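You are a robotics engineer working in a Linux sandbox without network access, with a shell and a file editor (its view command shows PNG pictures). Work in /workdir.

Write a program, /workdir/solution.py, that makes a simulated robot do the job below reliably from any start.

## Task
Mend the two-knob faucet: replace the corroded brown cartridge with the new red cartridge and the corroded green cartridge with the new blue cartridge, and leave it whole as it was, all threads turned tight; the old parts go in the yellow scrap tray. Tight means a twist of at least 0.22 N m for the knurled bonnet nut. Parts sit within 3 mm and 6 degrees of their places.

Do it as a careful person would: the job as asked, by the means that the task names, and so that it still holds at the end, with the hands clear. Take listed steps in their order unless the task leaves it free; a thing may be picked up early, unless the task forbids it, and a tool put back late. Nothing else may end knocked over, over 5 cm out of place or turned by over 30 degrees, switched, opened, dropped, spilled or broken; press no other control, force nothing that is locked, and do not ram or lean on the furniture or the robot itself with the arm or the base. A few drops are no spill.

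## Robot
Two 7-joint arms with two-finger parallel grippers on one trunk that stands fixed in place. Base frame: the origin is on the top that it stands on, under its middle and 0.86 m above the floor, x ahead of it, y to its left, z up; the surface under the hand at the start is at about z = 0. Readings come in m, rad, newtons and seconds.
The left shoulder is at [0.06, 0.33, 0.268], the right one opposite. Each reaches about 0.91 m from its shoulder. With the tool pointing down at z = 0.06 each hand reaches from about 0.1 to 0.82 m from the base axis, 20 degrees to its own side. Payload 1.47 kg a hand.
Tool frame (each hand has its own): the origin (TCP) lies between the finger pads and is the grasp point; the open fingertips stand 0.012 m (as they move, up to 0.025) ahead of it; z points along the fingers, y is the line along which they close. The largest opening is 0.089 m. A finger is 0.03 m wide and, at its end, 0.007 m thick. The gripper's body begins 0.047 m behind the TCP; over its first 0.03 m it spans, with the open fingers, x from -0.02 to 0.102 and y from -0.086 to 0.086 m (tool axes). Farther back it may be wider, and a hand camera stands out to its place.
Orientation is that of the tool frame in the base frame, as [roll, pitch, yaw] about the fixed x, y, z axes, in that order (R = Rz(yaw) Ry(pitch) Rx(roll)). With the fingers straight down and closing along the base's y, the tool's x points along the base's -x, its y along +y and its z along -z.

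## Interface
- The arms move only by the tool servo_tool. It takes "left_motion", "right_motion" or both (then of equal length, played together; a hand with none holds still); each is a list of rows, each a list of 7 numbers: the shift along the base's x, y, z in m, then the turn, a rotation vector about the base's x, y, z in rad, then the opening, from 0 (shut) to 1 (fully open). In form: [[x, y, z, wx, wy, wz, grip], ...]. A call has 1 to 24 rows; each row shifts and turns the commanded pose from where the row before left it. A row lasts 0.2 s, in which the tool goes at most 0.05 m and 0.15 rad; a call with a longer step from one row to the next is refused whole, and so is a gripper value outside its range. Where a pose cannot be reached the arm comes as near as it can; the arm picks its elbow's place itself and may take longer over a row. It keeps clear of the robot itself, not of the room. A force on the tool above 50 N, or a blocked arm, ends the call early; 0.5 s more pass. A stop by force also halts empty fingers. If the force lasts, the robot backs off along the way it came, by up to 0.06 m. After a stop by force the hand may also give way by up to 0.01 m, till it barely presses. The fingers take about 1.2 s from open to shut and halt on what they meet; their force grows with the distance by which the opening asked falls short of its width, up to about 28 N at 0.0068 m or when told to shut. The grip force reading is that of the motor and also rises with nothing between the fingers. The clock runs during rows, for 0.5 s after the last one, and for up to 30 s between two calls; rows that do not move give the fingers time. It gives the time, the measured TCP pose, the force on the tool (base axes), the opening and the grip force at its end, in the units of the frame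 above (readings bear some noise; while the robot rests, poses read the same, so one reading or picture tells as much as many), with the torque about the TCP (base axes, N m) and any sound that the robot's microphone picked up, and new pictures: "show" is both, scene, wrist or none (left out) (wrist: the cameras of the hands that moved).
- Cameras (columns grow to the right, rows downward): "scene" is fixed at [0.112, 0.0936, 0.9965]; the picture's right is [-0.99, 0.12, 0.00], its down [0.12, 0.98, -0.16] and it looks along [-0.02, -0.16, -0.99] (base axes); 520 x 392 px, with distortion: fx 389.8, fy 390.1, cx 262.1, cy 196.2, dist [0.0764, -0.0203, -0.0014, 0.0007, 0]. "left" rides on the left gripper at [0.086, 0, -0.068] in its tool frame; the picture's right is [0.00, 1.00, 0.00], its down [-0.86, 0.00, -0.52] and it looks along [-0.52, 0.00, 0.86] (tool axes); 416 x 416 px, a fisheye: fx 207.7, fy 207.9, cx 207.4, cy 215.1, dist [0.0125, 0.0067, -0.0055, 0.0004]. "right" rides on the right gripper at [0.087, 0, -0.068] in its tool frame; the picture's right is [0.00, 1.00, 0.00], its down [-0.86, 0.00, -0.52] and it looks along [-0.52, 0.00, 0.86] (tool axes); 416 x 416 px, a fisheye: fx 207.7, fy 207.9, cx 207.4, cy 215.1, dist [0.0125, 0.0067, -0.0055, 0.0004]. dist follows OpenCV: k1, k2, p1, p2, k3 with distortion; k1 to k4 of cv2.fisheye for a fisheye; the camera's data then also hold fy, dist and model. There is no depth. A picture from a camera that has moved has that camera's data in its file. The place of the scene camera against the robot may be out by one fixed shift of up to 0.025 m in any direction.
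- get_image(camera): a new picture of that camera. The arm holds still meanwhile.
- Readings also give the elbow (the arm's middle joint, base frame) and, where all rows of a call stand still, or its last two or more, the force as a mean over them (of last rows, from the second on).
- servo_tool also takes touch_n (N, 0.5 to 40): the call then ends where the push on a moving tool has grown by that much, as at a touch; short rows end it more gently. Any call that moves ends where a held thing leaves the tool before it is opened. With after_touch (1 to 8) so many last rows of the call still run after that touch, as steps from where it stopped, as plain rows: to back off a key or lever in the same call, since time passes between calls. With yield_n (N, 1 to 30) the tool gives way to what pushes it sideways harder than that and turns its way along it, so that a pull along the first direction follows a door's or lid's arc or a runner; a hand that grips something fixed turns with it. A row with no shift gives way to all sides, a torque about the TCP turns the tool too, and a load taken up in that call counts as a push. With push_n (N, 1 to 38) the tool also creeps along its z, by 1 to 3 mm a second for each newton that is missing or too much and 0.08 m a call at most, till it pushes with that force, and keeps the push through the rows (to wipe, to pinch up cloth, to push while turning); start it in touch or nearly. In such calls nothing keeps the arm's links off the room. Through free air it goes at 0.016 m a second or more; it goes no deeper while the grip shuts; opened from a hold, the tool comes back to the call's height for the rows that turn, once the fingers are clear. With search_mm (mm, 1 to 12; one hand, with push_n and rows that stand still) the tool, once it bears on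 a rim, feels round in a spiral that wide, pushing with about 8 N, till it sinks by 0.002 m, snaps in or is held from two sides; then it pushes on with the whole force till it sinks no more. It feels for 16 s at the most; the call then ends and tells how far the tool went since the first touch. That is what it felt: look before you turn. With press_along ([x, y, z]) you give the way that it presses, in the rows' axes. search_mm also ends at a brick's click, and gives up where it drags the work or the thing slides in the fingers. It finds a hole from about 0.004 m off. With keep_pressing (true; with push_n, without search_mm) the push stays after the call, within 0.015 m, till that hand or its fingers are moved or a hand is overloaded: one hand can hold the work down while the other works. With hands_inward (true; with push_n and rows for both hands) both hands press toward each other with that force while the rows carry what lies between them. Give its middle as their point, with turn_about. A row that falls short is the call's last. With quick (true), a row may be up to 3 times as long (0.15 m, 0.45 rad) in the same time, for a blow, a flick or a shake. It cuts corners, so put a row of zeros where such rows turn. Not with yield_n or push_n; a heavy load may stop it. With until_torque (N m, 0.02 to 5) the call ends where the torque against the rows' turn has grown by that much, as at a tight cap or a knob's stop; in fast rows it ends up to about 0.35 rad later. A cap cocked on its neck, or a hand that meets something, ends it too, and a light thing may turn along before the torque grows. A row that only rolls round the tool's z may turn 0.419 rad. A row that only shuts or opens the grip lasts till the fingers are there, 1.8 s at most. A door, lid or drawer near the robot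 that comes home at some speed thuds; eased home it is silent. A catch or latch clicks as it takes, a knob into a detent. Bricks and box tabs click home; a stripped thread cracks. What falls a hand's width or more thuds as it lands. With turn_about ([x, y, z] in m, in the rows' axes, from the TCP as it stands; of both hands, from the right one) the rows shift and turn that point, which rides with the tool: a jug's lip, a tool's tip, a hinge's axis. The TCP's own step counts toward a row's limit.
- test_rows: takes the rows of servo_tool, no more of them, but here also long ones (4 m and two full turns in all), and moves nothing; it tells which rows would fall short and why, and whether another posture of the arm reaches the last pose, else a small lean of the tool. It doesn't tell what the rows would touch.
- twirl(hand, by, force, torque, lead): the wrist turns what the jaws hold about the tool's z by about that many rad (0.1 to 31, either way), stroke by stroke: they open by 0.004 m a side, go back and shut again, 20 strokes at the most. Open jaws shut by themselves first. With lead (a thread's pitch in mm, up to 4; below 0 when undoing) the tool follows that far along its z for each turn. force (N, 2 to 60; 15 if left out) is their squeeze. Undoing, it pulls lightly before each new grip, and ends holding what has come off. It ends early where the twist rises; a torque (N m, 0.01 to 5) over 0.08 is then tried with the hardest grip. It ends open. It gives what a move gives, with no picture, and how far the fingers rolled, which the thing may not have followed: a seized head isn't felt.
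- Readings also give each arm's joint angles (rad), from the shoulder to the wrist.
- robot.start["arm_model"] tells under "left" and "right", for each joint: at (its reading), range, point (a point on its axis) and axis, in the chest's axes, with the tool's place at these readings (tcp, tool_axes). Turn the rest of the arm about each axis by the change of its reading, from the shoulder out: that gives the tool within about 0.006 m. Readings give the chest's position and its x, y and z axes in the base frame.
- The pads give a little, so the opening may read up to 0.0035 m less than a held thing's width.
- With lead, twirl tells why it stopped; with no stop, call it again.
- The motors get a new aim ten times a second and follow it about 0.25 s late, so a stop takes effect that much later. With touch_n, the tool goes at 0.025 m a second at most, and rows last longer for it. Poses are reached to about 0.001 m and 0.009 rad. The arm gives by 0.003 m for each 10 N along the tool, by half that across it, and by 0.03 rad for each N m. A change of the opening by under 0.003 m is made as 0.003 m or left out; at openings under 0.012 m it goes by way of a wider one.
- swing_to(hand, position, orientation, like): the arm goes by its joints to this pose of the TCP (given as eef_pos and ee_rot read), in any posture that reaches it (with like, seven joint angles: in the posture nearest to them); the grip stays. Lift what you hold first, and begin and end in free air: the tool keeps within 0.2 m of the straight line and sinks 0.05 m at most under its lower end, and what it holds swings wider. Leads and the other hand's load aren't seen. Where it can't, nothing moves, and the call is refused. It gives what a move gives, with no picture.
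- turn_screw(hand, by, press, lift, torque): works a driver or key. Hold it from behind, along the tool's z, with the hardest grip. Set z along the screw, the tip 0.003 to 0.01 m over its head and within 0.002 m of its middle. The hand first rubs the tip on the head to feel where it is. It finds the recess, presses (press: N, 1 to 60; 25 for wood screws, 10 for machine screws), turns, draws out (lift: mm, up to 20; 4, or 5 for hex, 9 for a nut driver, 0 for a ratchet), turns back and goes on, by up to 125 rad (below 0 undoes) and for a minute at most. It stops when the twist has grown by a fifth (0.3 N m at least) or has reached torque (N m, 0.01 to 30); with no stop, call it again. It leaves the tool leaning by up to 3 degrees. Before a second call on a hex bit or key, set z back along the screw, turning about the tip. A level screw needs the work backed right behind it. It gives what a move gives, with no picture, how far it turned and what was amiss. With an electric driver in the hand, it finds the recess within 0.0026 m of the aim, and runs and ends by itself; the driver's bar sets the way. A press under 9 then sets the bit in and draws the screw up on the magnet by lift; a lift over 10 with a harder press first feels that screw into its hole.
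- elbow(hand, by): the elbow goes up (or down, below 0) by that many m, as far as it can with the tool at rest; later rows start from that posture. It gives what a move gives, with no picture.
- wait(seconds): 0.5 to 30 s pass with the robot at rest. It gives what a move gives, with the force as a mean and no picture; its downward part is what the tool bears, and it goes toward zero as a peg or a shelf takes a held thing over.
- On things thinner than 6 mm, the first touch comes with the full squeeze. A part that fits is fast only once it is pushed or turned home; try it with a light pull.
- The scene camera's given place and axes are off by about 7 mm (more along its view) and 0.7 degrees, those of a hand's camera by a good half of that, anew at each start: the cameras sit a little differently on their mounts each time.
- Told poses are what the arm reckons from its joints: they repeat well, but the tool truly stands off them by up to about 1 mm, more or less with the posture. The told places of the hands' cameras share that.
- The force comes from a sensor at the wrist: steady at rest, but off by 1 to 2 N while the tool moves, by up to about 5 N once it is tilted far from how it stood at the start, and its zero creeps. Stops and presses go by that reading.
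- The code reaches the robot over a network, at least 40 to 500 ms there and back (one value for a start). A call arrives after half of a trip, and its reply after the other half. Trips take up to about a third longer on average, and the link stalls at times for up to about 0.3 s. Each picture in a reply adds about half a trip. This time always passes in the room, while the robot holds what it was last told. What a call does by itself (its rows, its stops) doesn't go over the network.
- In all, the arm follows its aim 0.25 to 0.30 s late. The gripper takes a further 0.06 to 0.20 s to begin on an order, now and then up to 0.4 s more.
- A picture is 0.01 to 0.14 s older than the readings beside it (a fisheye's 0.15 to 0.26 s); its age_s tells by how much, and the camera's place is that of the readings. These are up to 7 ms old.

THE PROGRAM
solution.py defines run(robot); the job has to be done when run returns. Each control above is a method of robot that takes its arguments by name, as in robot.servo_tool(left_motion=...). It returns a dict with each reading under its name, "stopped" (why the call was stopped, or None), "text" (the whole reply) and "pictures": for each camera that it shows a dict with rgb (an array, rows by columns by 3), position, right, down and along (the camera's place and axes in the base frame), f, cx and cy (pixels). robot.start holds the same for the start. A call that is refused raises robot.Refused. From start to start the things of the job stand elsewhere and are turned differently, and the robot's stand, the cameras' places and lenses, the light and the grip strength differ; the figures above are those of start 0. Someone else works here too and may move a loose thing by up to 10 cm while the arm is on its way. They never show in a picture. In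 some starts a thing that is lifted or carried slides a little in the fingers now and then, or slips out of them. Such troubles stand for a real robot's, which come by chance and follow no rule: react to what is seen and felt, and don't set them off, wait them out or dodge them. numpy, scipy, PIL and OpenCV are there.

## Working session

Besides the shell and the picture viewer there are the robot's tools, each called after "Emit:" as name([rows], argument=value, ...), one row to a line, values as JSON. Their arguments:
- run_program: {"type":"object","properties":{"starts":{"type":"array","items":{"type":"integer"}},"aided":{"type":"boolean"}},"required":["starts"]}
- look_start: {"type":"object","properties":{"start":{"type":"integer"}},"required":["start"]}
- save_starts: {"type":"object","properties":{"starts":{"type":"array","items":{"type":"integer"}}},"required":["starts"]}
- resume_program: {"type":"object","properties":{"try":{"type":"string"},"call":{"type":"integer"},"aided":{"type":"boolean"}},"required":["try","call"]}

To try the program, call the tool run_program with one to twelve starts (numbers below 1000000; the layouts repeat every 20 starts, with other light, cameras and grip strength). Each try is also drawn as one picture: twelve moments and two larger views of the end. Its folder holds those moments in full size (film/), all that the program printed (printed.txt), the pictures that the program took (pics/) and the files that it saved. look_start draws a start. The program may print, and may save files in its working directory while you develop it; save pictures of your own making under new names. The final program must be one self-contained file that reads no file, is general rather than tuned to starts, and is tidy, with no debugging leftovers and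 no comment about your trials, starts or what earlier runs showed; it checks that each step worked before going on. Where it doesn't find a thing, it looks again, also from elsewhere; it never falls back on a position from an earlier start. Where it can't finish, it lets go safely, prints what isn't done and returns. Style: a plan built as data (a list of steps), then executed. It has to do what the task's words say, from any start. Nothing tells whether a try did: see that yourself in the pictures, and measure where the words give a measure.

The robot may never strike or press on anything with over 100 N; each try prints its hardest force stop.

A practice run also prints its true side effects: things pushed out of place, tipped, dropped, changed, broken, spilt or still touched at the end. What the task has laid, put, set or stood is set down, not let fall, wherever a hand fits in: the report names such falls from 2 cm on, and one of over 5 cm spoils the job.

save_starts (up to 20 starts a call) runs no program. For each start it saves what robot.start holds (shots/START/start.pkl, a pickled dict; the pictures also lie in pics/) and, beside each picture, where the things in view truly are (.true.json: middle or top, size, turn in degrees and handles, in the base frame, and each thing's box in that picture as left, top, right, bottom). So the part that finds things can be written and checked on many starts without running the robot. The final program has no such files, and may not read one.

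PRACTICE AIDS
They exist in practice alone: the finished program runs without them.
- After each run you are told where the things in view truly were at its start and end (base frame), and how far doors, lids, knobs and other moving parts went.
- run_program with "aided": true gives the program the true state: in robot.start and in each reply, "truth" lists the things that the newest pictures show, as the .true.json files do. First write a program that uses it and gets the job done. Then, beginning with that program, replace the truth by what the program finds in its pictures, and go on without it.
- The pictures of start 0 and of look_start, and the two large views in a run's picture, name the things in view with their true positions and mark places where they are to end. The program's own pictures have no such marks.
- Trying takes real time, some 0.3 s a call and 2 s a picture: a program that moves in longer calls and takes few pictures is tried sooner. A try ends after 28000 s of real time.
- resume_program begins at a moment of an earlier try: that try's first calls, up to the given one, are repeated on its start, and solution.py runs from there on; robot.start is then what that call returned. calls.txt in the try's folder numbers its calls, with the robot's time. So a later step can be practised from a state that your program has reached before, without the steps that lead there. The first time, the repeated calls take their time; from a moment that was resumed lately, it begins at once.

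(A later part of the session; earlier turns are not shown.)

```bash
cd /workdir; cat src/5_find.py; cat src/3_things.py
```

```text
# ---------------------------------------------------------------- finding the things

def pair_poses(view, left, right):
    """The poses on the table that put two marks, which differ only in y, on blobs of their colours."""
    (x, y, z), spacing = left.points.mean(0), left.points[:, 1].mean() - right.points[:, 1].mean()
    return [upright(at_height(a, 0), math.atan2(b[0] - a[0], a[1] - b[1])) @ upright((-x, -y, 0))
            for a in (view.on_level(pixel, z) for pixel, _ in view.blobs(left.colour))
            for b in (view.on_level(pixel, z) for pixel, _ in view.blobs(right.colour))
            if abs(apart(a, b) - spacing) < 0.008]


def metal_at(views, points):
    """How much bare metal the views show at each group of points."""
    return np.mean([view.sample(view.shade("metal"), points) * view.shows(points) for view in views], axis=(0, -1))


def best_views(views, marks, pose, count):
    """The views that bear out the marks at a pose best."""
    return sorted(views, key=lambda view: -view.match(marks, pose)[0])[:count]


def support(views, marks, pose):
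    """How well the three best views bear out the marks at a pose."""
    return sum(sorted([0, 0, 0] + [view.quality(marks, pose) for view in views])[-3:]) / 3


def likelihood(pose):
    """How much to trust a stance: upright more than on a side or on its head, and those more than leaning."""
    return 1.0 if pose.tilt < 0.15 else 0.95 if abs(math.sin(2 * pose.tilt)) < 0.1 else 0.8


def lean(tilt, heading):
    """The axes of a round part whose top leans towards a heading."""
    return turn(UP, heading) @ turn(LEFT, tilt)


class Finder(Bench):
    """Finds the things in the pictures of the hands' cameras."""

    def landmarks(self):
        """Groups of marks that show where the faucet stands, as it is put together now, in its own axes."""
        if self.parts["cover"].place != "seat":
            return PLATE_DOTS
        groups = []
        for colour, side in SIDES.items():
            if self.parts[f"{colour} knob"].place == "seat":
                groups.append([Mark(disc(CAP, 0.122, 0, side * VALVE), colour, 1)])
            elif self.parts[f"{colour} cartridge"].place == "seat":
                groups.append([Mark(drum(0.0074, 0.089, 0.0925, 0, side * VALVE), colour, 1),
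                               Mark(drum(0.0038, 0.0925, 0.1115, 0, side * VALVE), colour, 0)])
        return groups

    def sightings(self, view):
        """The landmarks that a view shows near their expected places: where each belongs, and where it is seen."""
        found = []
        for marks in self.landmarks():
            pose = fit([view], marks, self.faucet)
            if view.quality(marks, pose) > 0.35:
                found.append((marks[0].points.mean(0), pose(marks[0].points.mean(0))))
        return found

    def faucet_in(self, views):
        """The faucet's pose where two of these views agree on it, or None."""
        if len(self.landmarks()) < 2:
            return None
        left, right = (marks[0] for marks in self.landmarks())
        found = [(view, fit([view], [left, right], pose, turns=[UP]))
                 for view in views for pose in pair_poses(view, left, right)]
        agreed = [(min(one.quality([left, right], pose), two.quality([left, right], twin)), pose)
                  for one, pose in found for two, twin in found if apart(one.origin, two.origin) > 0.1
                  and apart(pose.pos, twin.pos) < 0.025 and angle_between(pose.rot, twin.rot) < 0.15]
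        quality, pose = max(agreed, key=lambda item: item[0], default=(0, None))
        return pose if quality > 0.25 else None

    def calibrate(self, arm, views):
        """Work out how a hand's camera sits and how it tints, and where the faucet is; give the corrected views."""
        seen = [(view, belongs, view.project(point)) for view in views for belongs, point in self.sightings(view)]
        if len(seen) < 8:
            raise Trouble("the knobs' caps are not seen well enough")

        def faucet(x):
            return self.faucet @ upright((x[6], x[7], 0), x[8])

        def misses(x):
            pixels = [View(view.picture, view.tool, x[:6]).project(faucet(x)(belongs)) - pixel
                      for view, belongs, pixel in seen]
            return np.concatenate([*pixels, 0.3 * x[:3] / 0.003, 0.3 * x[3:6] / 0.005])

        x = least_squares(misses, np.zeros(9), loss="soft_l1", f_scale=0.5, x_scale=0.003).x
        self.set_room(faucet(x))
        wood = self.faucet(block((-0.07, -0.045), (-0.24, 0.14), (BOARD_TOP, BOARD_TOP)))
        r, g, b = np.vstack([view.sample(view.picture["rgb"], wood) for view in views]).T + 1.0
        arm.camera_error, arm.camera_gains = x[:6], vec(BOARD_TINT[0] / np.median(r / g), 1, BOARD_TINT[1] / np.median(b / g))
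        return [self.unlabelled(View(view.picture, view.tool, arm.camera_error, arm.camera_gains)) for view in views]

    def sight_faucet(self):
        """Measure anew where the faucet stands, as the board may have shifted."""
        for height in (0.19, 0.24, 0.3, 0.19):
            views = [self.look(self.faucet((0.02, side * 0.06, height))) for side in (1, -1)]
            seen = [sighting for view in views for sighting in self.sightings(view)]
            if len(seen) >= 2:
                belongs, found = (np.array(points) for points in zip(*seen))
                found = self.faucet.inverse()(found)
                spread = belongs[:, 1] - belongs[:, 1].mean()
                change = upright((0, 0, 0), -(spread @ found[:, 0]) / (spread @ spread + 1e-4))
                return self.set_faucet(self.faucet @ upright(at_height((found - change(belongs)).mean(0), 0)) @ change)
            self.set_faucet(self.faucet_in(views) or self.faucet)
        raise Trouble("the faucet is not seen")

    def levels_at(self, point):
        """The heights of the surfaces on which something at about this place may rest."""
        heights = Relief(list(map(self.faucet, FIXTURE))).under(point + disc(0.015, 0))
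        levels = {round(float(z), 3) for z in heights} | ({BOARD_TOP} if heights.any() else set())
        return levels | ({self.parts["tray"].pose.pos[2] + TRAY_FLOOR} if self.in_tray(point) else set())

    def in_tray(self, point):
        tray = self.parts["tray"]
        return tray.place and np.all(np.abs(tray.pose.inverse()(point)[:2]) < tray.points.max(0)[:2])

    def clues(self, part, key, views):
        """Points at which several views show a blob of the colour of one of a part's marks, and about its size."""
        size = np.ptp(key.points, axis=0).max()
        taken = [other.pose(mark.points.mean(0)) for other in self.parts.values() for mark in other.kind.marks
                 if other is not part and other.place and mark.colour == key.colour and mark.weight == key.weight]
        blocking = Relief(self.solids(but=[part, self.parts["tray"]]))
        heights, clues = np.arange(0.004, 0.13, 0.004), []
        for view in views:
            for pixel, area in view.blobs(key.colour):
                line = view.on_level(pixel, heights)
                share = area / (size * view.focal[0] / np.linalg.norm(line[4] - view.origin)) ** 2
                if 0.1 < share < 2.0:
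                    votes = sum(np.maximum(other.sample(other.shade(key.colour), line), 0) for other in views)
                    point = line[votes >= 0.85 * votes.max()].mean(0)
                    x, y, _ = self.faucet.inverse()(point)
                    if (x < 0.15 and abs(y) < 0.57 and not blocking.hides(point, view.origin)
                            and all(apart(point, spot) > 0.014 for spot in taken)):
                        clues.append(point)
        found = []
        while clues and len(found) < 6:
            near = np.linalg.norm(np.array(clues)[:, None] - np.array(clues), axis=2) < 0.6 * size
            group = near[near.sum(1).argmax()]
            if group.sum() < 2:
                break
            found.append(np.median(np.array(clues)[group], axis=0))
            clues = [clue for clue, used in zip(clues, group) if not used]
        return found

    def stances(self, part, key, views, point, level):
        """The ways in which a part may rest on a level, with a mark of it in the line of sight of a point."""
        marks, middle = part.kind.marks, key.points.mean(0)
        pixel = views[0].project(point)
        if part.kind.name == "tray":
            rough = [upright(at_height(point, level), yaw / 2) for yaw in around(6)]
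            pose = max(rough, key=lambda pose: score(views, marks, pose))
            yield fit(views, marks, fit(views, marks, pose, 4 * np.eye(3)[:2], [3 * UP]), turns=[UP])
            return
        for tilt in (0, 0.9, math.pi / 2, math.pi)[:4 if part.kind.name == "knob" else 3]:
            headed = 0 < tilt < math.pi
            rough = [Pose(views[0].on_level(pixel, level - ((part.points - middle) @ rot[2]).min()) - rot @ middle, rot)
                     for rot in (lean(tilt, heading) for heading in around(12 if headed else 1))]
            pose = max(rough, key=lambda pose: score(views, marks, pose))
            if tilt == 0.9:
                pose = fit(views, marks, pose, np.eye(3), [UP, pose.rot[:, 1]])
                pose = pose.raised(level - pose(part.points)[:, 2].min())
            if abs(pose.tilt - tilt) < 0.5:
                yield fit(views, marks, pose, turns=[UP] if headed else [])

    def cover_stances(self, marks, views):
        """Poses of the cover, upright or tipped, at which the views show most of its outline."""
        grid = self.faucet(block((-0.3, 0.15), (-0.57, 0.45), (0.006, 0.006), pitch=0.009))
        grid = grid[metal_at(views, grid[:, None] + disc(0.022, 0.045)) > 0]
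        for stance in (upright((0, 0, 0)), TIPPED) if len(grid) else ():
            turned = [upright((0, 0, 0), yaw) @ stance for yaw in around(24)]
            fits = np.array([metal_at(views, grid[:, None] + pose(ON_COVER))
                             - metal_at(views, grid[:, None] + pose(BY_COVER)) for pose in turned])
            for _ in range(3):
                which, where = np.unravel_index(fits.argmax(), fits.shape)
                fits[:, np.linalg.norm(grid - grid[where], axis=1) < 0.04] = -9
                pose = upright(grid[where]) @ turned[which]
                near = best_views(views, marks, pose, 4)
                pose = fit(near, marks, pose, 2 * np.eye(3), [UP])
                if stance is TIPPED:
                    pose = fit(near, marks, pose, np.eye(3), [UP, pose.rot[:, 1]])
                else:
                    level = min(self.levels_at(pose.pos), key=lambda level: abs(level - pose.pos[2]))
                    pose = fit(near, marks, Pose(at_height(pose.pos, level), pose.rot), turns=[UP])
                if abs(pose.tilt - stance.tilt) < 0.25:
                    yield pose

    def poses_for(self, part, views):
        """Poses of a part that the views suggest."""
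        marks = part.kind.marks
        if part.kind.name == "cover":
            return list(self.cover_stances(marks, views))
        poses, blocking = [], Relief(self.solids(but=[part, self.parts["tray"]]))
        for key in marks[:2 if part.kind.name == "knob" else 1]:
            for point in self.clues(part, key, views):
                near = [view for view in views if view.shows(point) and view.has(key.colour, point, 0.008)
                        and not blocking.hides(point, view.origin)]
                near = sorted(near, key=lambda view: np.linalg.norm(view.origin - point))[:5]
                if len(near) >= 2:
                    stances = [pose for level in self.levels_at(point) for pose in self.stances(part, key, near, point, level)]
                    poses.append(max(stances, key=lambda pose: likelihood(pose) * support(near, marks, pose)))
        return poses

    def rating(self, part, views, pose):
        """How well the views bear out a pose; less so if it is far from the last one, or if they always did."""
        far = max(0.0, apart(pose.pos, part.pose.pos) - 0.12) if part.pose else 0.0
        cover = Relief(self.cover_room())
        earlier = [view for view in part.views_without if not cover.hides(pose.pos, view.origin, 0.02)]
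        return support(views, part.kind.marks, pose) - support(earlier, part.kind.marks, pose) - 0.5 * far

    def ranked(self, part, views):
        """The poses of a part that the views bear out, best first."""
        rated = [(self.rating(part, views, pose), pose) for pose in self.poses_for(part, views)]
        return [pose for rating, pose in sorted(rated, key=lambda item: -item[0]) if rating > 0.16]

    def views_from(self, places, arms=None):
        """Views from those of these places and yaws that a hand can reach."""
        views = []
        for pos, yaw in places:
            with suppress(Trouble):
                views.append(self.look(pos, yaw, arms))
        return views

    def sweep(self, side, yaw=0.0):
        """Places and yaws from which one half of the bench is seen."""
        return [(self.faucet((x, side * y, 0.27)), side * yaw)
                for x, y in ((0.09, 0.32), (-0.06, 0.32), (-0.06, 0.11), (0.09, 0.11))]

    def guesses(self, part):
        """Where a part may be: where it was last, then wherever sweeps over the bench suggest."""
        if part.pose and part.misses < 2:
            yield part.pose
        for yaw in (0.0, 1.6):
            yield from self.ranked(part, self.views_from(self.sweep(1, yaw) + self.sweep(-1, yaw)[::-1]))[:3]

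    def locate(self, part):
        """Look for a loose part, and measure its pose from close by."""
        part.place = None
        for guess in self.guesses(part):
            for _ in range(3):
                middle = guess(part.kind.marks[0].points.mean(0))
                over = vec(max(middle[0], 0.19), middle[1], 0.17 + 0.07 * (part.kind.name in ("cover", "tray")))
                views = self.views_from([(over, yaw) for yaw in (-1.6, 0, 1.6)])
                poses = self.ranked(part, views)
                pose = poses[0] if poses else fit(views, part.kind.marks, guess)
                if not poses and self.rating(part, views, pose) < 0.2:
                    break
                guess, moved = pose, apart(pose.pos, guess.pos)
                if moved < 0.04:
                    part.pose, part.place = guess, "bench"
                    return
        raise Trouble(f"the {part.name} is not found")

    def look_round(self):
        """After a bump, measure anew the loose parts that may have got there."""
        for part in self.parts.values():
            if part.place == "bench" and apart(part.pose.pos, self.bumps[-1]) < 0.2:
                with suppress(Trouble):
                    self.locate(part)

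    def confirm(self, arm, part):
        """Check in a fresh view that a part is where it is thought to be, and refine its pose."""
        view, marks = self.unlabelled(arm.view()), part.kind.marks
        turns = [UP] if part.kind.name in ("cover", "tray") or part.lies else []
        pose = fit([view], marks, part.pose, turns=turns)
        if view.quality(marks, pose) < 0.15 or apart(pose.pos, part.pose.pos) > 0.012:
            return False
        part.pose = pose
        return True

    def find_faucet(self):
        """Find the faucet, from the first pictures or else from more views; give each hand's views."""
        views = {arm: [View(self.robot.start["pictures"][arm.side], arm.rot)] for arm in self.arms}
        for arm in self.arms:
            arm.move(Pose(vec(min(arm.pos[0], 0.3), arm.pos[1], max(arm.pos[2], 0.3)), arm.rot))
        right = self.arms[0]
        for x, y in ((0.33, -0.06), (0.33, 0.1), (0.26, -0.2), (0.26, 0), (0.26, 0.2), (0.38, 0), (0.33, -0.3), (0.33, 0.3)):
            pose = self.faucet_in(sum(views.values(), []))
            if pose:
                self.set_room(pose)
                return views
            views[right] += self.views_from([(vec(x, y, 0.33), 0.0)], [right])
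        raise Trouble("the faucet is not found")

    def survey(self):
        """Find the faucet, get to know both cameras, and find the tray and the new cartridges."""
        own, views = self.find_faucet(), []
        for arm in self.arms[::-1]:
            near = [(self.faucet((0, -arm.sign * y * VALVE, z)), -arm.sign * quarters * math.pi / 2)
                    for y, z, quarters in ((0, 0.3, 1), (-1, 0.19, 1), (0, 0.3, -1), (1, 0.19, -1), (1, 0.19, 0),
                                           (-1, 0.19, 0), (0, 0.3, 0))]
            views += self.calibrate(arm, own[arm] + self.views_from(self.sweep(arm.sign) + near, [arm]))
        for part in self.parts.values():
            if part.place == "seat":
                part.views_without = views
            elif part.place is None:
                part.pose = next(iter(self.ranked(part, views)), None)
                self.locate(part)


# ---------------------------------------------------------------- the things and their measures

VALVE = 0.051           # from the faucet's middle to each valve; the red side is +y, the spout points to -x
CAP = 0.011             # the radius of a knob's coloured cap
BOARD_TOP = 0.012
TRAY_FLOOR = 0.004
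TALLEST = 0.13          # no loose part reaches this high
BOARD_TINT = 1.418, 0.553       # the board's red and blue against its green, in white light
SIDES = {"red": 1, "blue": -1}

# solids and marks are given from the foot; seat: the foot's height when fitted; grip: the TCP's place;
# width: what the jaws read when they hold it; opening: how far they open for it.
Kind = namedtuple("Kind", "name solids marks seat grip width opening")


def disc(radius, z, x=0.0, y=0.0):
    return drum(radius, z, z, x, y)


def knob(colour):
    body = drum(0.0205, 0, 0.032)
    marks = [Mark(disc(CAP, 0.032), colour, 1), Mark(drum(0.0165, 0, 0.031), "chrome", 0.25),
             Mark(disc(0.006, 0), "dark", 0.3), Mark(drum(0.026, -0.005, 0.037), "chrome", -0.12)]
    return Kind("knob", [body], marks, 0.09, vec(0, 0, 0.028), 0.0405, 0.056)


def cartridge(colour, corroded):
    collar, body, stem = drum(0.0074, 0.027, 0.041), drum(0.0103, 0, 0.027), drum(0.0038, 0.041, 0.06)
    if corroded:
        marks = [Mark(np.vstack([collar, drum(0.0103, 0.019, 0.027)]), colour, 1), Mark(drum(0.0103, 0, 0.005), colour, 0.5),
                 Mark(drum(0.0103, 0.007, 0.018), "white", 0.4), Mark(stem, "stem", 0.3)]
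    else:
        marks = [Mark(collar, colour, 1), Mark(body, "white", 0.15), Mark(stem, "stem", 0.4)]
    marks.append(Mark(drum(0.016, 0.015, 0.05), colour, -0.5))
    return Kind("cartridge", [collar, body, stem], marks, 0.0515, vec(0, 0, 0.0555), 0.0148, 0.031)


def nut():
    body = drum(0.018, 0, 0.0162)
    marks = [Mark(body, "brass", 1, ground=True), Mark(disc(0.008, 0.0162), "brass", 0),
             Mark(drum(0.024, -0.004, 0.02), "brass", -1)]
    return Kind("nut", [body], marks, 0.0655, vec(0, 0, 0.027), 0.0365, 0.052)


def plate(margin):
    return np.vstack([disc(0.0275 + margin, 0.045, 0, side * VALVE) for side in (1, -1)])


def spout(margin):
    bends = (-0.005, 0.077), (-0.027, 0.093), (-0.058, 0.093), (-0.081, 0.075)
    joints = [drum(0.0098 + margin, z - 0.005, z + 0.005, x) for x, z in bends]
    return [np.vstack(pair) for pair in zip(joints, joints[1:])]


def cover():
    solids = [block((-0.0275, 0.0275), (-0.078, 0.078), (0, 0.045)),
              block((-0.096, 0.012), (-0.011, 0.011), (0.055, 0.104))]
    marks = [Mark(plate(0), "metal", 0.2, ground=True), Mark(drum(0.014, 0.045, 0.06), "metal", 0),
             *(Mark(disc(0.0085, 0.045, 0, side * VALVE), "dark", 1) for side in (1, -1)),
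             *(Mark(piece, "metal", 0.3) for piece in spout(0)),
             *(Mark(piece, "metal", -0.2) for piece in (plate(0.012), *spout(0.012)[1:]))]
    return Kind("cover", solids, marks, 0.044, vec(-0.012, 0, 0.091), 0.0207, 0.045)


# The cover as it rests when it has tipped onto its spout; points on its bare metal, and points just beside that.
TIPPED = Pose(vec(-0.007, 0, 0.018), turn(LEFT, -0.72))
ON_COVER = np.vstack([plate(-0.007)[::2], block((-0.08, -0.03), (0, 0), (0.09, 0.09), pitch=0.005)])
BY_COVER = np.array([(x, side * y, z) for side in (1, -1) for x, y, z in (
    (0.038, 0.02, 0.045), (0.038, 0.055, 0.045), (0.02, 0.085, 0.045), (-0.02, 0.085, 0.045), (-0.038, 0.055, 0.045),
    (-0.04, 0.022, 0.09), (-0.06, 0.022, 0.09), (-0.08, 0.022, 0.08))])


def tray():
    box = block((-0.0425, 0.0425), (-0.055, 0.055), (0, 0.022))
    marks = [Mark(box, "yellow", 1), Mark(block((-0.06, 0.06), (-0.072, 0.072), (0, 0)), "yellow", -1)]
    return Kind("tray", [box], marks, None, None, None, None)


# The faucet's body on its pedestal, and the board that carries it and the spares' holder.
BOARD = block((-0.14, 0.06), (-0.27, 0.27), (BOARD_TOP, BOARD_TOP))
LABEL = block((-0.139, -0.074), (-0.108, 0.148), (BOARD_TOP, BOARD_TOP))
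FIXTURE = [BOARD, block((-0.036, 0.036), (-0.087, 0.087), (0.045, 0.045)),
           block((-0.006, 0.006), (-VALVE, VALVE), (0.06, 0.06)), disc(0.008, 0.072),
           disc(0.016, 0.076, 0, VALVE), disc(0.016, 0.076, 0, -VALVE),
           block((-0.132, -0.09), (-0.256, -0.152), (0.027, 0.027))]
PLATE_DOTS = [[Mark(disc(0.004, 0.044, -0.0228, side * VALVE), colour, 1)] for colour, side in SIDES.items()]

# Room that is left to the neighbouring things: low and tall ones behind the board, the wall's shelf, those at each end.
KEEP_OUT = [block((0.1, 0.5), (-0.9, 0.9), (0.045, 0.045)), block((0.145, 0.5), (-0.9, 0.9), (0.19, 0.19)),
            block((0.235, 0.5), (-0.9, 0.9), (1, 1)), block((-0.14, 0.5), (0.29, 0.9), (0.09, 0.09)),
            block((-0.14, 0.5), (-0.9, -0.445), (0.19, 0.19))]
UNSEEN = [block((0, 0.9), (-0.9, 0.9), (0.2, 0.2)), block((0.49, 0.9), (-0.9, 0.9), (1, 1))]
TRUNK = [disc(0.051, 0.085), block((-0.1, 0.05), (-0.032, 0.032), (1, 1)),
         *(disc(radius, z, 0.06, y) for radius, z in ((0.064, 0.015), (0.05, 1)) for y in (0.33, -0.33))]


class Part:
    """A thing of the job; its place is "seat", "bench", "hand", or None when it has to be looked for."""

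    def __init__(self, name, kind, side=0, place=None):
        self.name, self.kind, self.side, self.place = name, kind, side, place
        self.pose = None
        self.views_without = []     # views of the bench from before the part was put on it
        self.balked = None          # the hand that last found no way on with it
        self.misses = 0             # how often in a row the fingers have failed to get hold of it
        self.points = np.vstack(kind.solids)
        self.radius, _, self.height = self.points.max(0)

    lies = property(lambda self: self.pose.tilt > 0.15)
    heading = property(lambda self: math.atan2(self.pose.rot[1, 2], self.pose.rot[0, 2]))


class Relief:
    """The heights of what stands on the table, on a grid."""
    CELL, CORNER, SIZE = 0.0025, vec(-0.3, -0.9), np.array([480, 720])

    def __init__(self, solids):
        self.grids = {0: np.zeros(self.SIZE[::-1], np.float32)}
        for points in sorted(solids, key=lambda points: points[:, 2].max()):
            cv2.fillConvexPoly(self.grids[0], cv2.convexHull(self.cells(points)), float(points[:, 2].max()))

    def cells(self, points):
        return np.clip(np.round((points[..., :2] - self.CORNER) / self.CELL), 0, self.SIZE - 1).astype(np.int32)

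    def under(self, points, margin=0.0):
        """The greatest height within a margin of each point."""
        cells = round(margin / self.CELL)
        if cells not in self.grids:
            kernel = cv2.getStructuringElement(cv2.MORPH_ELLIPSE, (2 * cells + 1,) * 2)
            self.grids[cells] = cv2.dilate(self.grids[0], kernel)
        index = self.cells(points)
        return self.grids[cells][index[..., 1], index[..., 0]]

    def hides(self, point, eye, margin=0.0):
        """Whether something stands within a margin of the line of sight."""
        line = point + np.outer(np.arange(0.012, 0.2, 0.004), unit(eye - point))
        return bool(np.any(line[:, 2] < self.under(line, margin)))

    def room(self, points, margin):
        """How far the points stay above what lies within a margin of them."""
        return float((points[:, 2] - self.under(points, margin)).min())
```

```bash
cd /workdir; cat dev/build.sh; cat dev/L; cat dev/S; cat dev/ol.py; ls dev; ls runs | tail -20
```

```text
#!/bin/bash
# build.sh final | build.sh [python assignments...]
cd /workdir
if [ "$1" = final ]; then cat src/[1-7]_*.py > solution.py; else (cat src/[1-7]_*.py dev/layer.py; for a in "$@"; do echo "$a"; done) > solution.py; fi
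python3 -m py_compile solution.py && python3 -m pyflakes solution.py 2>/dev/null; wc -l solution.py
#!/bin/bash
# L run [from-pattern]: compact log
sed -n "/${2:-.}/,\$p" /workdir/runs/$1/log.txt | sed -e 's/ cpu[0-9]*$//; s/\[ /[/g; s/ \]/]/g; s/\([^ ]\)  */\1 /g; s/stopped in row [0-9]* ([a-z]* hand): //; s/ttilt/tt/; s/tyaw/ty/; s/would fall short/FS/; s/the arm would meet the robot.s body/BODY/; s/no clear posture reaches the last pose from here/noposture/' | cut -c1-${W:-200}
#!/bin/bash
# S run [from-pattern]: only the outline of a log
W=${W:-170} /workdir/dev/L "$1" "$2" | grep -E "=====|TROUBLE|< (locate|confirm|ranked|tighten|press|sight)|> (take_up|set_down|feel_in|back_off|unscrew|draw)|TOUCH|HELD|REFUSED" | grep -v "< sight"
import pickle,time,json,glob,os,sys
for f in sorted(glob.glob('/workdir/src/[1-7]_*.py')): exec(compile(open(f).read(),f,'exec'))
np.set_printoptions(precision=4,suppress=True,linewidth=200,legacy='1.25')
class Fake:
    Refused=RuntimeError
    def __init__(s,n): s.start=pickle.load(open(f'/workdir/shots/{n%20}/start.pkl','rb'))
def load(run,cls=None):
    n=int(run.split('start')[-1]); D=pickle.load(open(f'/workdir/runs/{run}/views.pkl','rb')); T=D['truth']
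    b=(cls or Finder)(Fake(n)); V=D['views']
    vs=[View(d['pic'],d['rot']) for d in V]
    p=b.faucet_in(vs[:2]) or b.faucet_in(vs[:2]+vs[-4:]); b.set_faucet(p); out=[]; b.est=[]
    for arm in b.arms[::-1]:
        out+=b.calibrate(arm,[v for v,d in zip(vs,V) if d['tag'] in ('cal','sweep','start') and d['side']==arm.side]); b.est.append(b.faucet)
    return b,out,T
RUNS=['015_start0','015_start4']+[os.path.basename(r) for r in sorted(glob.glob('/workdir/runs/016_*'))]

def overlay(view,marks,pose,half=30,z=5,line=True):
    c=np.round(view.project(pose(marks[0].points.mean(0)))).astype(int); M=np.array([[z,0,-(c[0]-half)*z+0.],[0,z,-(c[1]-half)*z]])
    im=cv2.warpAffine(np.clip(view.picture['rgb']*view.gains,0,255).astype(np.uint8),M,(2*half*z,)*2,flags=cv2.INTER_CUBIC)[:,:,::-1].copy()
    for m in marks:
        if m.weight>=0 and line: cv2.polylines(im,[cv2.convexHull(np.round(view.project(pose(m.points))*z+M[:,2]).astype(np.int32))],True,(0,255,0),1)
    cv2.putText(im,'%.2f'%view.quality(marks,pose),(2,12),0,0.45,(255,255,0),1)
    return im
def sheet(ims,cols):
    while len(ims)%cols: ims.append(np.zeros_like(ims[0]))
    cv2.imwrite('/workdir/dev/m.png',np.vstack([np.hstack(ims[i:i+cols]) for i in range(0,len(ims),cols)]))
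_ALL=None
def quick(run,cls=None):
    global _ALL
    if _ALL is None: _ALL=pickle.load(open('/workdir/dev/all.pkl','rb'))
    D=_ALL[run]; b=(cls or Finder)(Fake(int(run.split('start')[-1]))); b.set_faucet(Pose(*D['faucet']))
    for a,(e,g) in zip(b.arms,D['err']): a.camera_error,a.camera_gains=e,g
    return b,[View(p,t,*D['err'][s]) for (p,t),s in zip(D['views'],D['sides'])],D['T']
def state(run,index,joints=None):
    st=pickle.load(open(f'/workdir/runs/{run}/state{index:02d}.pkl','rb')); f=Fake(int(run.split('start')[-1])); f.start['arm_model']=st['model']
    b=Plumber(f); b.faucet,b.keep_out=Pose(*st['faucet']),st['keep_out']
    for n,(place,pose) in st['parts'].items(): b.parts[n].place,b.parts[n].pose=place,pose and Pose(*pose)
    for a,d in zip(b.arms,st['arms']):
        a.__dict__.update(d); a.aim=Pose(*a.aim); q=a.chain.posture(a.aim)
        if q is not None: b.readings[a.side+'_joint angles']=q
    return b
def vload(run,i):
    d=pickle.load(open(f'/workdir/runs/{run}/v{i:03d}.pkl','rb')); v=View(d['pic'],d['rot'],d['err'],d['gains']); v.d=d
    if d['faucet']: v.blank('chrome',Pose(*d['faucet'])(LABEL))
    return v
def without(b,run):
    W=[]
    for pic,tool,g,o,ax in pickle.load(open(f'/workdir/runs/{run}/state01.pkl','rb'))['without']:
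        W.append(View(pic,tool,gains=g)); W[-1].origin,W[-1].axes=o,ax; W[-1].blank('chrome',Pose(*pickle.load(open(f'/workdir/runs/{run}/state01.pkl','rb'))['faucet'])(LABEL))
    for p in b.parts.values():
        if 'red c' not in p.name and 'blue c' not in p.name and p.name!='tray': p.views_without=W
TN = {'cover': 'chrome spout cover', 'tray': 'yellow scrap tray', 'red knob': 'red faucet knob', 'blue knob': 'blue faucet knob',
      'red nut': 'knurled bonnet nut', 'blue nut': 'knurled bonnet nut', 'red cartridge': 'new red cartridge', 'blue cartridge': 'new blue cartridge',
      'brown cartridge': 'corroded brown cartridge', 'green cartridge': 'corroded green cartridge'}
import re
def steps(run):
    out=[]
    for l in open(f'/workdir/runs/{run}/log.txt'):
        if l.startswith('====='): out.append((eval(l[6:l.index(' calls')]),[]))
        m=re.match(r'\s*view (\d+)',l)
        if m: out[-1][1].append(int(m.group(1)))
    return out
def crop(view,point,half=30,z=4,text=''):
    c=view.project(np.array(point,float)); M=np.array([[z,0,-(c[0]-half)*z],[0,z,-(c[1]-half)*z]])
    im=cv2.warpAffine(np.clip(view.picture['rgb']*view.gains,0,255).astype(np.uint8),M,(2*half*z,)*2,flags=cv2.INTER_CUBIC)[:,:,::-1].copy()
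    cv2.putText(im,text,(2,12),0,0.45,(255,255,0),1); return im
def truths(v,name): return [t for t in v.d['truth'] or [] if t['name']==TN[name]]
L
S
all.pkl
board.py
build.sh
cal009.pkl
cases.py
collect.py
core.py
dbg.py
drop.py
e.py
ed.py
exp1.py
exp10.py
exp11.py
exp12.py
exp13.py
exp2.py
exp3.py
exp4.py
exp5.py
exp6.py
exp7.py
exp8.py
exp9.py
layer.py
lg.sh
lib0.py
m.png
mont.py
off.py
ol.py
p1.py
pk.py
rk.py
sc0.png
sc1.png
sc2.png
sc3.png
t1.py
t2.py
t3.py
view.py
vw.py
034_start50
034_start62
034_start63
035_start63
036_start63
037_start63
038_start63
039_start63
040_start55
040_start60
040_start61
040_start64
040_start65
040_start67
040_start69
040_start70
040_start72
040_start76
040_start78
040_start79
```

```bash
cd /workdir; cat dev/layer.py; ls runs/040_start76 | head -30; dev/S 040_start76 "take_off', 'red nut" | head -40
```

```text
# ================================================================ practice layer
import pickle, time, traceback, functools, os, sys
np.set_printoptions(precision=4, suppress=True, linewidth=250, legacy='1.25')
LOG = open('log.txt', 'a', buffering=1)
def log(*a): print(*a, file=LOG)
DEPTH = [0]; NCALL = [0]; NVIEW = [0]; TRUTH = {}; B = [None]
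TN = {'cover': 'chrome spout cover', 'tray': 'yellow scrap tray', 'red knob': 'red faucet knob', 'blue knob': 'blue faucet knob',
      'red nut': 'knurled bonnet nut', 'blue nut': 'knurled bonnet nut', 'red cartridge': 'new red cartridge', 'blue cartridge': 'new blue cartridge',
      'brown cartridge': 'corroded brown cartridge', 'green cartridge': 'corroded green cartridge'}
MID = {'cover': (-0.034, 0, 0.052), 'tray': (0, 0, 0.011), 'knob': (0, 0, 0.016), 'nut': (0, 0, 0.0085), 'cartridge': (0, 0, 0.03)}
def ind(): return '  ' * DEPTH[0]
def true_of(part, near):
    c = [t for t in B[0].readings.get('truth') or [] if t['name'] == TN[part.name]]
    return min(c, key=lambda t: np.linalg.norm(vec(*t['centre']) - near)) if c else None
def err(part, pose):
    if pose is None: return 'no pose'
    m = pose(MID[part.kind.name]); t = true_of(part, m)
    s = '%s tilt %.0f' % (np.round(m, 3), math.degrees(pose.tilt))
    return s + (' ERR %s ttilt %s tyaw %s' % (np.round((m - t['centre']) * 1000, 1), t.get('tilt'), t.get('yaw')) if t else '')
class Spy:
    def __init__(self, robot): self.r = robot; self.start = robot.start; self.Refused = robot.Refused
    def __getattr__(self, name):
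        def f(**k):
            try: reply = getattr(self.r, name)(**k)
            except self.r.Refused as e:
                log(ind(), 'REFUSED', name, e); raise
            NCALL[0] += 1
            if name == 'test_rows':
                if 'fall short' in reply['text']: log(ind(), '  test:', reply['text'][:200].replace('\n', ' '))
            elif name not in ('wait', 'get_image'):
                h = 'left' if 'left_motion' in k or k.get('hand') == 'left' else 'right'
                rows = np.array(k.get(h + '_motion', [[0] * 7]))
                extra = [x for x in reply['text'].split('\n') if not x.startswith(('left_', 'right_', 'chest', 'time', 'stopped', 'taken', 'stops so', 'hardest press', 'left joints', 'right joints'))]
                st = (reply['stopped'] or '').replace('the force on the tool changed by as much as was asked', 'TOUCH').split('; the commanded')[0]
                if QUIET[0] is not None:
                    F = reply[h + '_wrist_force']; o = 'left' if h == 'right' else 'right'; G = reply[o + '_wrist_force']
                    QUIET[0].append('%.0f:%.0f/%.0f%s%s' % (reply[h + '_eef_pos'][2] * 1000, F[2], math.hypot(*F[:2]), '(%.0f)' % G[2] if reply[o + '_eef_pos'][2] < 0.16 else '', '!' + st[17:110] + str(extra)[:60] if st or extra else ''))
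                else: log(ind(), '#%d' % NCALL[0], h[0], 't%.0f' % reply['time'], name if name != 'servo_tool' else '', len(rows), {a: b for a, b in k.items() if 'motion' not in a} or '',
                    np.array(reply[h + '_eef_pos']), 'j7 %.2f' % reply[h + '_joint angles'][6], 'F', reply[h + '_wrist_force'], 'Tz', reply[h + '_ft_torque'][2], 'g', reply[h + '_finger_gap'], st[:150], str(extra)[:200] if extra else '')
            return reply
        return f
def trace(cls, name, after=None):
    inner = getattr(cls, name)
    @functools.wraps(inner)
    def outer(self, *a, **k):
        desc = ' '.join(x.name if isinstance(x, Part) else x.side if isinstance(x, Arm) else x if isinstance(x, str) else '' for x in a)
        log(ind() + '>', name, desc, 'cpu%.0f' % time.process_time()); DEPTH[0] += 1
        try: out = inner(self, *a, **k)
        except Trouble as e:
            log(ind(), 'TROUBLE', e); raise
        finally: DEPTH[0] -= 1
        if after: log(ind() + '<', name, after(self, out, *a))
        return out
    setattr(cls, name, outer)
def ferr(b, *_):
    t = [t for t in b.readings.get('truth') or [] if t['name'] == 'faucet body']
    return '%s yaw %.3f' % (b.faucet.pos, rotvec(b.faucet.rot)[2]) + (' ERR %s tyaw %s' % (np.round((b.faucet.pos - t[0]['centre'])[:2] * 1000, 1), t[0]['yaw']) if t else '')
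LAST = [None]
_view = Arm.view
def view(self):
    v = _view(self); NVIEW[0] += 1; LAST[0] = v
    pickle.dump({'pic': v.picture, 'rot': v.tool, 'pos': self.pos, 'side': self.side, 'err': self.camera_error, 'gains': self.camera_gains, 'gap': self.gap,
                 'truth': self.readings.get('truth'), 'faucet': B[0].faucet and tuple(B[0].faucet),
                 'parts': {n: (p.place, p.pose and tuple(p.pose)) for n, p in B[0].parts.items()}}, open('v%03d.pkl' % NVIEW[0], 'wb'))
    log(ind(), 'view', NVIEW[0], ('HELD ' + self.load.name + ' ' + err(self.load, self.pose @ self.load_pose)) if self.load else '')
    return v
Arm.view = view
for n in ('survey', 'stand_up', 'take_off', 'scrap', 'insert', 'screw_on', 'fit_cover', 'fit_knob', 'withdraw', 'draw', 'pull_off', 'take_up', 'pick', 'park', 'set_down', 'take_hold', 'hold_board',
          'lower_around', 'bring', 'feel_in', 'regrip', 'back_off', 'rest'):
    if n != 'rest': trace(Plumber, n)
for n in ('tighten', 'is_fast'): trace(Plumber, n, lambda b, out, *a: out)
trace(Plumber, 'press', lambda b, out, *a: (round(out[0], 4), 'snap' in out[1]))
trace(Plumber, 'sight_faucet', ferr)
trace(Plumber, 'calibrate', lambda b, out, arm, views: '%s cam %s gains %s' % (ferr(b), np.round(arm.camera_error * 1000, 1), np.round(arm.camera_gains, 2)))
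trace(Plumber, 'locate', lambda b, out, part: err(part, part.pose))
trace(Plumber, 'ranked', lambda b, out, part, views: [('%.2f' % b.rating(part, views, p), err(part, p)) for p in out])
trace(Plumber, 'confirm', lambda b, out, arm, part: (out, 'q %.2f' % LAST[0].quality(part.kind.marks, part.pose), err(part, part.pose)))
_travel = Bench.travel
def travel(self, arm, goal, then=()):
    n = NCALL[0]; ok = _travel(self, arm, goal, then)
    if not ok and NCALL[0] > n: log(ind(), 'noway', arm.side, goal.pos, 'wrist', goal((0, 0, -0.25)), 'x', np.round(goal.rot[:, 0], 1))
    return ok
Bench.travel = travel
_feel = Plumber.feel_in
def feel_in(self, arm, pose, within, **k):
    arm.view(); t = [t for t in self.readings.get('truth') or [] if t['name'] == 'faucet body']
    log(ind(), 'FAUCET', ferr(self)); return _feel(self, arm, pose, within, **k)
Plumber.feel_in = feel_in
_slide = Arm.slide
QUIET = [None]
def slide(self, by, most):
    QUIET[0] = []; z = self.pos
    try: return _slide(self, by, most)
    finally:
        q, QUIET[0] = QUIET[0], None
        log(ind(), '#%d' % NCALL[0], self.side[0], 'SLIDE', round(by, 4), most, z, '->', self.pos, 'g', self.gap, ' '.join(q))
Arm.slide = slide
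def save_state(b, index):
    pickle.dump({'index': index, 'calls': NCALL[0], 'faucet': b.faucet and tuple(b.faucet), 'keep_out': b.keep_out, 'model': b.readings['arm_model'],
                 'parts': {n: (p.place, p.pose and tuple(p.pose)) for n, p in b.parts.items()},
                 'without': [(v.picture, v.tool, v.gains, v.origin, v.axes) for v in b.parts['cover'].views_without] if index == 1 else None,
                 'arms': [dict(aim=tuple(a.aim), asked_gap=a.asked_gap, camera_error=a.camera_error, camera_gains=a.camera_gains, resting=a.resting) for a in b.arms]},
                open('state%02d.pkl' % index, 'wb'))
_attempt = attempt
def attempt(plumber, *step):
    B[0] = plumber
    if step in FULL_PLAN: save_state(plumber, FULL_PLAN.index(step))
    log('=====', step, 'calls', NCALL[0], 't', plumber.readings['time'], 'real', time.strftime('%H:%M:%S'))
    return _attempt(plumber, *step)
FULL_PLAN = list(PLAN)
_run = run
def run(robot):
    global PLAN
    spy = Spy(robot)
    if globals().get('RESUME'):
        st = pickle.load(open(RESUME, 'rb')); spy.start = dict(robot.start, arm_model=st['model']); NCALL[0] = st['calls']
        PLAN = PLAN[st['index']:]; init = Plumber.__init__
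        def again(b, r):
            init(b, r); b.faucet, b.keep_out = Pose(*st['faucet']), st['keep_out']
            s1 = pickle.load(open(RESUME[:-6] + '01.pkl', 'rb')); W = []
            for pic, tool, g, o, ax in s1.get('without') or []:
                W.append(View(pic, tool, gains=g)); W[-1].origin, W[-1].axes = o, ax; b.unlabelled(W[-1])
            for p in b.parts.values():
                if p.place == 'seat': p.views_without = W
            for n, (place, pose) in st['parts'].items(): b.parts[n].place, b.parts[n].pose = place.replace('tray', 'bench') if place else None, pose and Pose(*pose)
            for a, d in zip(b.arms, st['arms']): a.__dict__.update(d); a.aim = Pose(*a.aim)
        Plumber.__init__ = again
    if globals().get('STEPS'): PLAN = STEPS
    if globals().get('UNTIL'): PLAN = [s for s in PLAN if FULL_PLAN.index(s) < UNTIL]
    try: _run(spy)
    except Exception:
        traceback.print_exc(); traceback.print_exc(file=LOG)
    log('END', time.strftime('%H:%M:%S'))
calls.txt
film
film.png
log.txt
pics
printed.txt
solution.py
state00.pkl
state01.pkl
state02.pkl
state03.pkl
state04.pkl
state05.pkl
state06.pkl
state18.pkl
v001.pkl
v002.pkl
v003.pkl
v004.pkl
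v005.pkl
v006.pkl
v007.pkl
v008.pkl
v009.pkl
v010.pkl
v011.pkl
v012.pkl
v013.pkl
v014.pkl
v015.pkl
===== ('take_off', 'red nut') calls 333 t 584.1 real 06:08:51
     #362 l t629 7 {'touch_n': 8} [0.2582 0.0823 0.1386] j7 2.19 F [1.7, -1.6, -17.6] Tz -0.06 g 0.036 TOUCH 
     TROUBLE the left hand was stopped on its way
   TROUBLE the left hand was stopped on its way
> back_off 
  < ranked []
  < ranked [('0.21', '[0.181 -0.355 0.021] tilt 90 ERR [-101.9 -128.9 -23.5] tt 8 ty -139.0'), ('0.20', '[0.279 -0.233 0.016] tilt 0 ERR [-4.2 -7. -28.] ttilt 8 tyaw -139
  < ranked [('0.26', '[0.282 -0.219 0.016] tilt 0 ERR [-0.6 6.5 -28.] tt 8 ty -139.0')]
  < ranked [('0.20', '[0.281 -0.215 0.016] tilt 0 ERR [-2.3 10.9 -28.] tt 8 ty -139.0')]
< locate [0.281 -0.215 0.016] tilt 0 ERR [-2.3 10.9 -28.] tt 8 ty -139.0
  < ranked []
  < ranked [('0.26', '[0.18 -0.354 0.021] tilt 90 ERR [-77.3 -55.7 -11.5] tt 8 ty -109.0'), ('0.17', '[0.28 -0.307 0.021] tilt 90 ERR [23. -9.1 -11.5] ttilt 8 tyaw -109.0
  < ranked []
< locate [0.203 -0.342 0.021] tilt 90 ERR [-53.7 -44.3 -11.5] tt 8 ty -109.0
  < ranked [('0.19', '[0.215 -0.231 0.03] tilt 0 ERR [-4.5 -5.6 -25.] tt 8 ty -97.0')]
  < ranked [('0.19', '[0.231 -0.226 0.03] tilt 0 ERR [11.7 -0.8 -25.] tt 8 ty -97.0')]
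< locate [0.231 -0.226 0.03] tilt 0 ERR [11.7 -0.8 -25.] tt 8 ty -97.0
      < ranked []
      < ranked [('0.28', '[0.363 -0.018 0.03] tilt 90 ERR [34.7 16.1 -91.] tt 8 ty 177.0')]
      < ranked []
      < ranked [('0.32', '[0.335 -0.065 0.021] tilt 0 ERR [ 6.8 -31.5 -100.5] tt 8 ty 177.0')]
      < ranked []
       TROUBLE the red nut is not found
     TROUBLE the red nut is not found
   TROUBLE the red nut is not found
> back_off 
      < ranked []
      < ranked [('0.25', '[0.364 -0.018 0.03] tilt 90 ERR [35.8 16.3 -91.] tt 8 ty 177.0')]
      < ranked []
      < ranked [('0.28', '[0.336 -0.062 0.008] tilt 0 ERR [ 8.3 -28.4 -112.5] tt 8 ty 177.0')]
      < ranked []
       TROUBLE the red nut is not found
     TROUBLE the red nut is not found
   TROUBLE the red nut is not found
> back_off 
      < ranked []
      < ranked [('0.25', '[0.363 -0.018 0.03] tilt 90 ERR [34.9 16.4 -91.] tt 8 ty 177.0')]
      < ranked []
      < ranked [('0.39', '[0.334 -0.061 0.021] tilt 0 ERR [ 6.2 -27.2 -100.5] tt 8 ty 177.0')]
      < ranked []
```

```bash
cd /workdir; W=220 dev/L 040_start76 "take_off', 'red nut" | head -90
```

```text
===== ('take_off', 'red nut') calls 333 t 584.1 real 06:08:51
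> take_off red nut
  > sight_faucet 
     #335 l t589 14 [0.306 0.1295 0.1902] j7 -2.60 F [0.3, 1.4, 0.6] Tz -0.02 g 0.0456 
     view 41 
     #339 l t593 5 [0.3065 0.0091 0.19 ] j7 -2.31 F [0.3, 1.1, 0.7] Tz -0.01 g 0.0456 
     view 42 
  < sight_faucet [0.2882 0.0706 0. ] yaw -0.002 ERR [2.2 0.6] ty -90.0
  > take_hold red nut
     #343 l t598 4 [0.287 0.1212 0.1523] j7 -2.57 F [0.4, 1.2, 0.7] Tz -0.01 g 0.0524 
     #344 l t599 1 {'touch_n': 8} [0.2871 0.121 0.1379] j7 -2.56 F [0.4, 1.0, 0.9] Tz -0.01 g 0.0524 
    > lower_around left red nut 
       #345 l t600 1 [0.2871 0.121 0.1381] j7 -2.56 F [0.3, 1.2, 0.8] Tz -0.01 g 0.0524 
       #346 l t602 1 [0.2883 0.1214 0.1368] j7 -2.56 F [0.4, 1.0, 1.1] Tz -0.01 g 0.0524 
       #347 l t603 1 [0.2883 0.1214 0.138] j7 -2.56 F [0.1, 0.8, 0.8] Tz -0.01 g 0.0524 
       #348 l t606 2 {'touch_n': 5} [0.2881 0.1212 0.0928] j7 -2.54 F [0.5, 1.0, 0.9] Tz 0.0 g 0.0524 
       #349 l t607 1 [0.2878 0.122 0.0929] j7 -2.54 F [0.4, 1.0, 0.7] Tz -0.01 g 0.0524 
       #350 l t608 1 [0.2891 0.1212 0.0919] j7 -2.54 F [0.2, 1.2, 1.1] Tz 0.0 g 0.0524 
     #351 l t609 1 [0.2892 0.1209 0.0922] j7 -2.54 F [1.0, -1.8, 0.9] Tz 0.01 g 0.0376 
  > regrip left red nut 
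     #352 l t611 1 [0.2889 0.1221 0.0922] j7 -2.53 F [0.2, 1.2, 0.6] Tz 0.0 g 0.0516 
     #353 l t612 1 [0.289 0.122 0.0911] j7 -2.53 F [0.1, 1.3, 1.0] Tz 0.0 g 0.0516 
     #354 l t613 1 [0.2882 0.122 0.0911] j7 -2.69 F [0.3, 1.1, 1.0] Tz -0.01 g 0.0516 
     #355 l t615 1 [0.2888 0.1207 0.0913] j7 -2.69 F [-1.4, -1.9, 1.0] Tz -0.04 g 0.0368 
   #356 l t619 13 [0.2867 0.1207 0.0928] j7 1.96 F [-7.6, -0.4, 6.6] Tz -0.05 g 0.036 
   #357 l t620 1 [0.2868 0.1207 0.0929] j7 1.96 F [-3.5, -2.2, -1.8] Tz -0.03 g 0.036 
   #358 l t622 5 [0.2888 0.1223 0.1454] j7 1.98 F [0.8, 3.4, -15.9] Tz -0.03 g 0.036 
  > park red nut
     #359 l t625 elbow 1 {'hand': 'left', 'by': 0.07865646999193965} [0.2888 0.1225 0.1452] j7 2.35 F [1.1, 3.6, -14.4] Tz 0.01 g 0.036 
     #361 l t627 3 [0.2632 0.0895 0.1504] j7 2.21 F [4.6, 3.7, -14.0] Tz 0.01 g 0.036 
     #362 l t629 7 {'touch_n': 8} [0.2582 0.0823 0.1386] j7 2.19 F [1.7, -1.6, -17.6] Tz -0.06 g 0.036 TOUCH 
     TROUBLE the left hand was stopped on its way
   TROUBLE the left hand was stopped on its way
> back_off 
   #375 l SLIDE 0.03 20 [0.2582 0.0823 0.1386] -> [0.2601 0.0827 0.1718] g 0.0356 141:-18/1 144:-17/0 146:-18/1 148:-18/1 151:-18/0 154:-17/0 156:-18/1 158:-17/0 161:-17/0 165:-17/0 168:-17/0 170:-17/1 172:-17/0
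   #376 l t645 1 [0.26 0.0842 0.1813] j7 2.20 F [-0.2, 0.4, -17.2] Tz -0.02 g 0.0356 
> locate red knob
   #378 l t648 7 [0.3238 -0.0753 0.1768] j7 2.67 F [5.6, 2.5, -0.1] Tz -0.02 g 0.0292 
   #380 l t649 24 [0.3107 -0.0809 0.1726] j7 2.68 F [0.6, 1.2, 0.8] Tz -0.01 g 0.0 the held thing left the tool 
   #382 l t656 24 [0.3078 -0.0802 0.1694] j7 -0.21 F [1.2, 1.5, 0.5] Tz 0.0 g 0.0 
   #383 l t658 1 [0.3081 -0.0801 0.1694] j7 -0.21 F [0.5, 1.3, 1.0] Tz -0.01 g 0.0 
   view 43 
  > ranked red knob 
  < ranked []
   #387 l t664 14 [0.3768 0.3922 0.2694] j7 -1.61 F [0.2, 1.4, 0.8] Tz -0.01 g 0.0 
   view 44 
   #390 l t668 elbow 1 {'hand': 'left', 'by': 0.18112875255495464} [0.377 0.3914 0.2688] j7 -2.40 F [0.8, 0.9, 0.7] Tz -0.01 g 0.0 
     test: left hand FS: row 15, 16 (row 15: joint 1, 7 at its end (1 is at the shoulder); short by 0.002 m and 0.052 rad; another posture of the arm reaches the last pose)
     test: left hand FS: row 16, 17 (row 16: joint 1, 7 at its end (1 is at the shoulder); short by 0.022 m and 0.052 rad; another posture of the arm reaches the last pose)
     test: left hand FS: row 16, 17, 18 (row 16: joint 1, 7 at its end (1 is at the shoulder); short by 0.076 m and 0.017 rad; another posture of the arm reaches the last pose)
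     test: left hand FS: row 16, 17, 18 (row 16: joint 1, 7 at its end (1 is at the shoulder); short by 0.006 m and 0.052 rad; another posture of the arm reaches the last pose)
   noway left [0.2288 0.3908 0.27 ] wrist [0.2288 0.3908 0.52 ] x [-1. 0. 0.]
   #396 l t676 24 [0.2782 0.3919 0.2683] j7 1.04 F [0.2, 1.1, 0.5] Tz -0.01 g 0.0 
   #397 l t680 13 [0.2271 0.392 0.2689] j7 2.64 F [0.8, 1.3, 0.8] Tz -0.01 g 0.0 
   view 45 
   #401 l t688 24 [0.2267 0.2742 0.2688] j7 0.67 F [0.6, 1.3, 0.5] Tz -0.01 g 0.0 
   #402 l t692 19 [0.2261 0.1831 0.2689] j7 -1.07 F [0.4, 1.7, 0.6] Tz -0.01 g 0.0 
   view 46 
   #405 l t697 elbow 1 {'hand': 'left', 'by': 0.2341202496431733} [0.226 0.1832 0.2687] j7 -2.24 F [0.3, 1.4, 0.7] Tz -0.01 g 0.0 
   #407 l t700 6 [0.3773 0.1824 0.2691] j7 -2.42 F [0.3, 1.1, 0.6] Tz -0.01 g 0.0 
   view 47 
   #411 l t704 8 [0.3759 -0.0382 0.2685] j7 -2.29 F [0.4, 1.2, 0.6] Tz -0.01 g 0.0 
   view 48 
   #415 l t709 6 [0.2256 -0.0377 0.2686] j7 -1.86 F [0.8, 1.0, 0.8] Tz -0.01 g 0.0 
   view 49 
   #419 l t716 18 [0.2581 0.5723 0.2987] j7 -1.62 F [0.3, 1.3, 0.8] Tz -0.01 g 0.0 
   #420 r t718 elbow 1 {'hand': 'right', 'by': 0.15210457978312242} [0.2593 -0.5705 0.299] j7 -2.45 F [0.0, 0.1, 0.1] Tz 0.0 g 0.022 
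   #422 r t723 13 [0.2255 -0.2491 0.2695] j7 -2.75 F [0.2, 0.6, 0.7] Tz 0.0 g 0.0888 
   view 50 
   #426 r t728 8 [0.3764 -0.2506 0.2692] j7 -2.18 F [0.2, 0.3, 0.4] Tz 0.0 g 0.0888 
   view 51 
  > ranked red knob 
  < ranked [('0.21', '[0.181 -0.355 0.021] tilt 90 ERR [-101.9 -128.9 -23.5] tt 8 ty -139.0'), ('0.20', '[0.279 -0.233 0.016] tilt 0 ERR [-4.2 -7. -28.] ttilt 8 tyaw -139.0')]
   #430 r t742 9 [0.2678 -0.3696 0.2298] j7 -1.76 F [0.3, 0.3, 0.4] Tz 0.0 g 0.0888 
   view 52 
   #434 r t747 9 [0.2681 -0.3697 0.2297] j7 -2.40 F [0.3, 0.1, 0.3] Tz 0.0 g 0.0888 
   view 53 
   #438 r t755 24 [0.2688 -0.3697 0.2296] j7 0.04 F [0.2, 0.2, 0.3] Tz 0.0 g 0.0888 
   #439 r t757 7 [0.2684 -0.3694 0.2298] j7 0.67 F [0.1, 0.3, 0.3] Tz 0.0 g 0.0888 
   view 54 
  > ranked red knob 
  < ranked [('0.26', '[0.282 -0.219 0.016] tilt 0 ERR [-0.6 6.5 -28.] tt 8 ty -139.0')]
   #442 r t764 elbow 1 {'hand': 'right', 'by': 0.07619185010765656} [0.268 -0.3696 0.2293] j7 1.20 F [0.3, 0.4, 0.3] Tz 0.0 g 0.0888 
   #444 r t770 24 [0.2796 -0.2199 0.1717] j7 -0.95 F [0.4, 0.1, 0.5] Tz 0.0 g 0.0888 
   #445 r t771 1 [0.2799 -0.22 0.1694] j7 -0.95 F [0.3, 0.2, 0.2] Tz 0.0 g 0.0888 
   view 55 
   #449 r t778 14 [0.2799 -0.22 0.1701] j7 -2.29 F [0.3, 0.3, 0.0] Tz 0.0 g 0.0888 
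   view 56 
   #453 r t786 24 [0.2794 -0.2195 0.1693] j7 0.31 F [0.4, 0.1, 0.3] Tz -0.01 g 0.0888 
   #454 r t789 13 [0.2799 -0.2193 0.1697] j7 1.67 F [0.2, 0.1, 0.4] Tz 0.0 g 0.0888 
```

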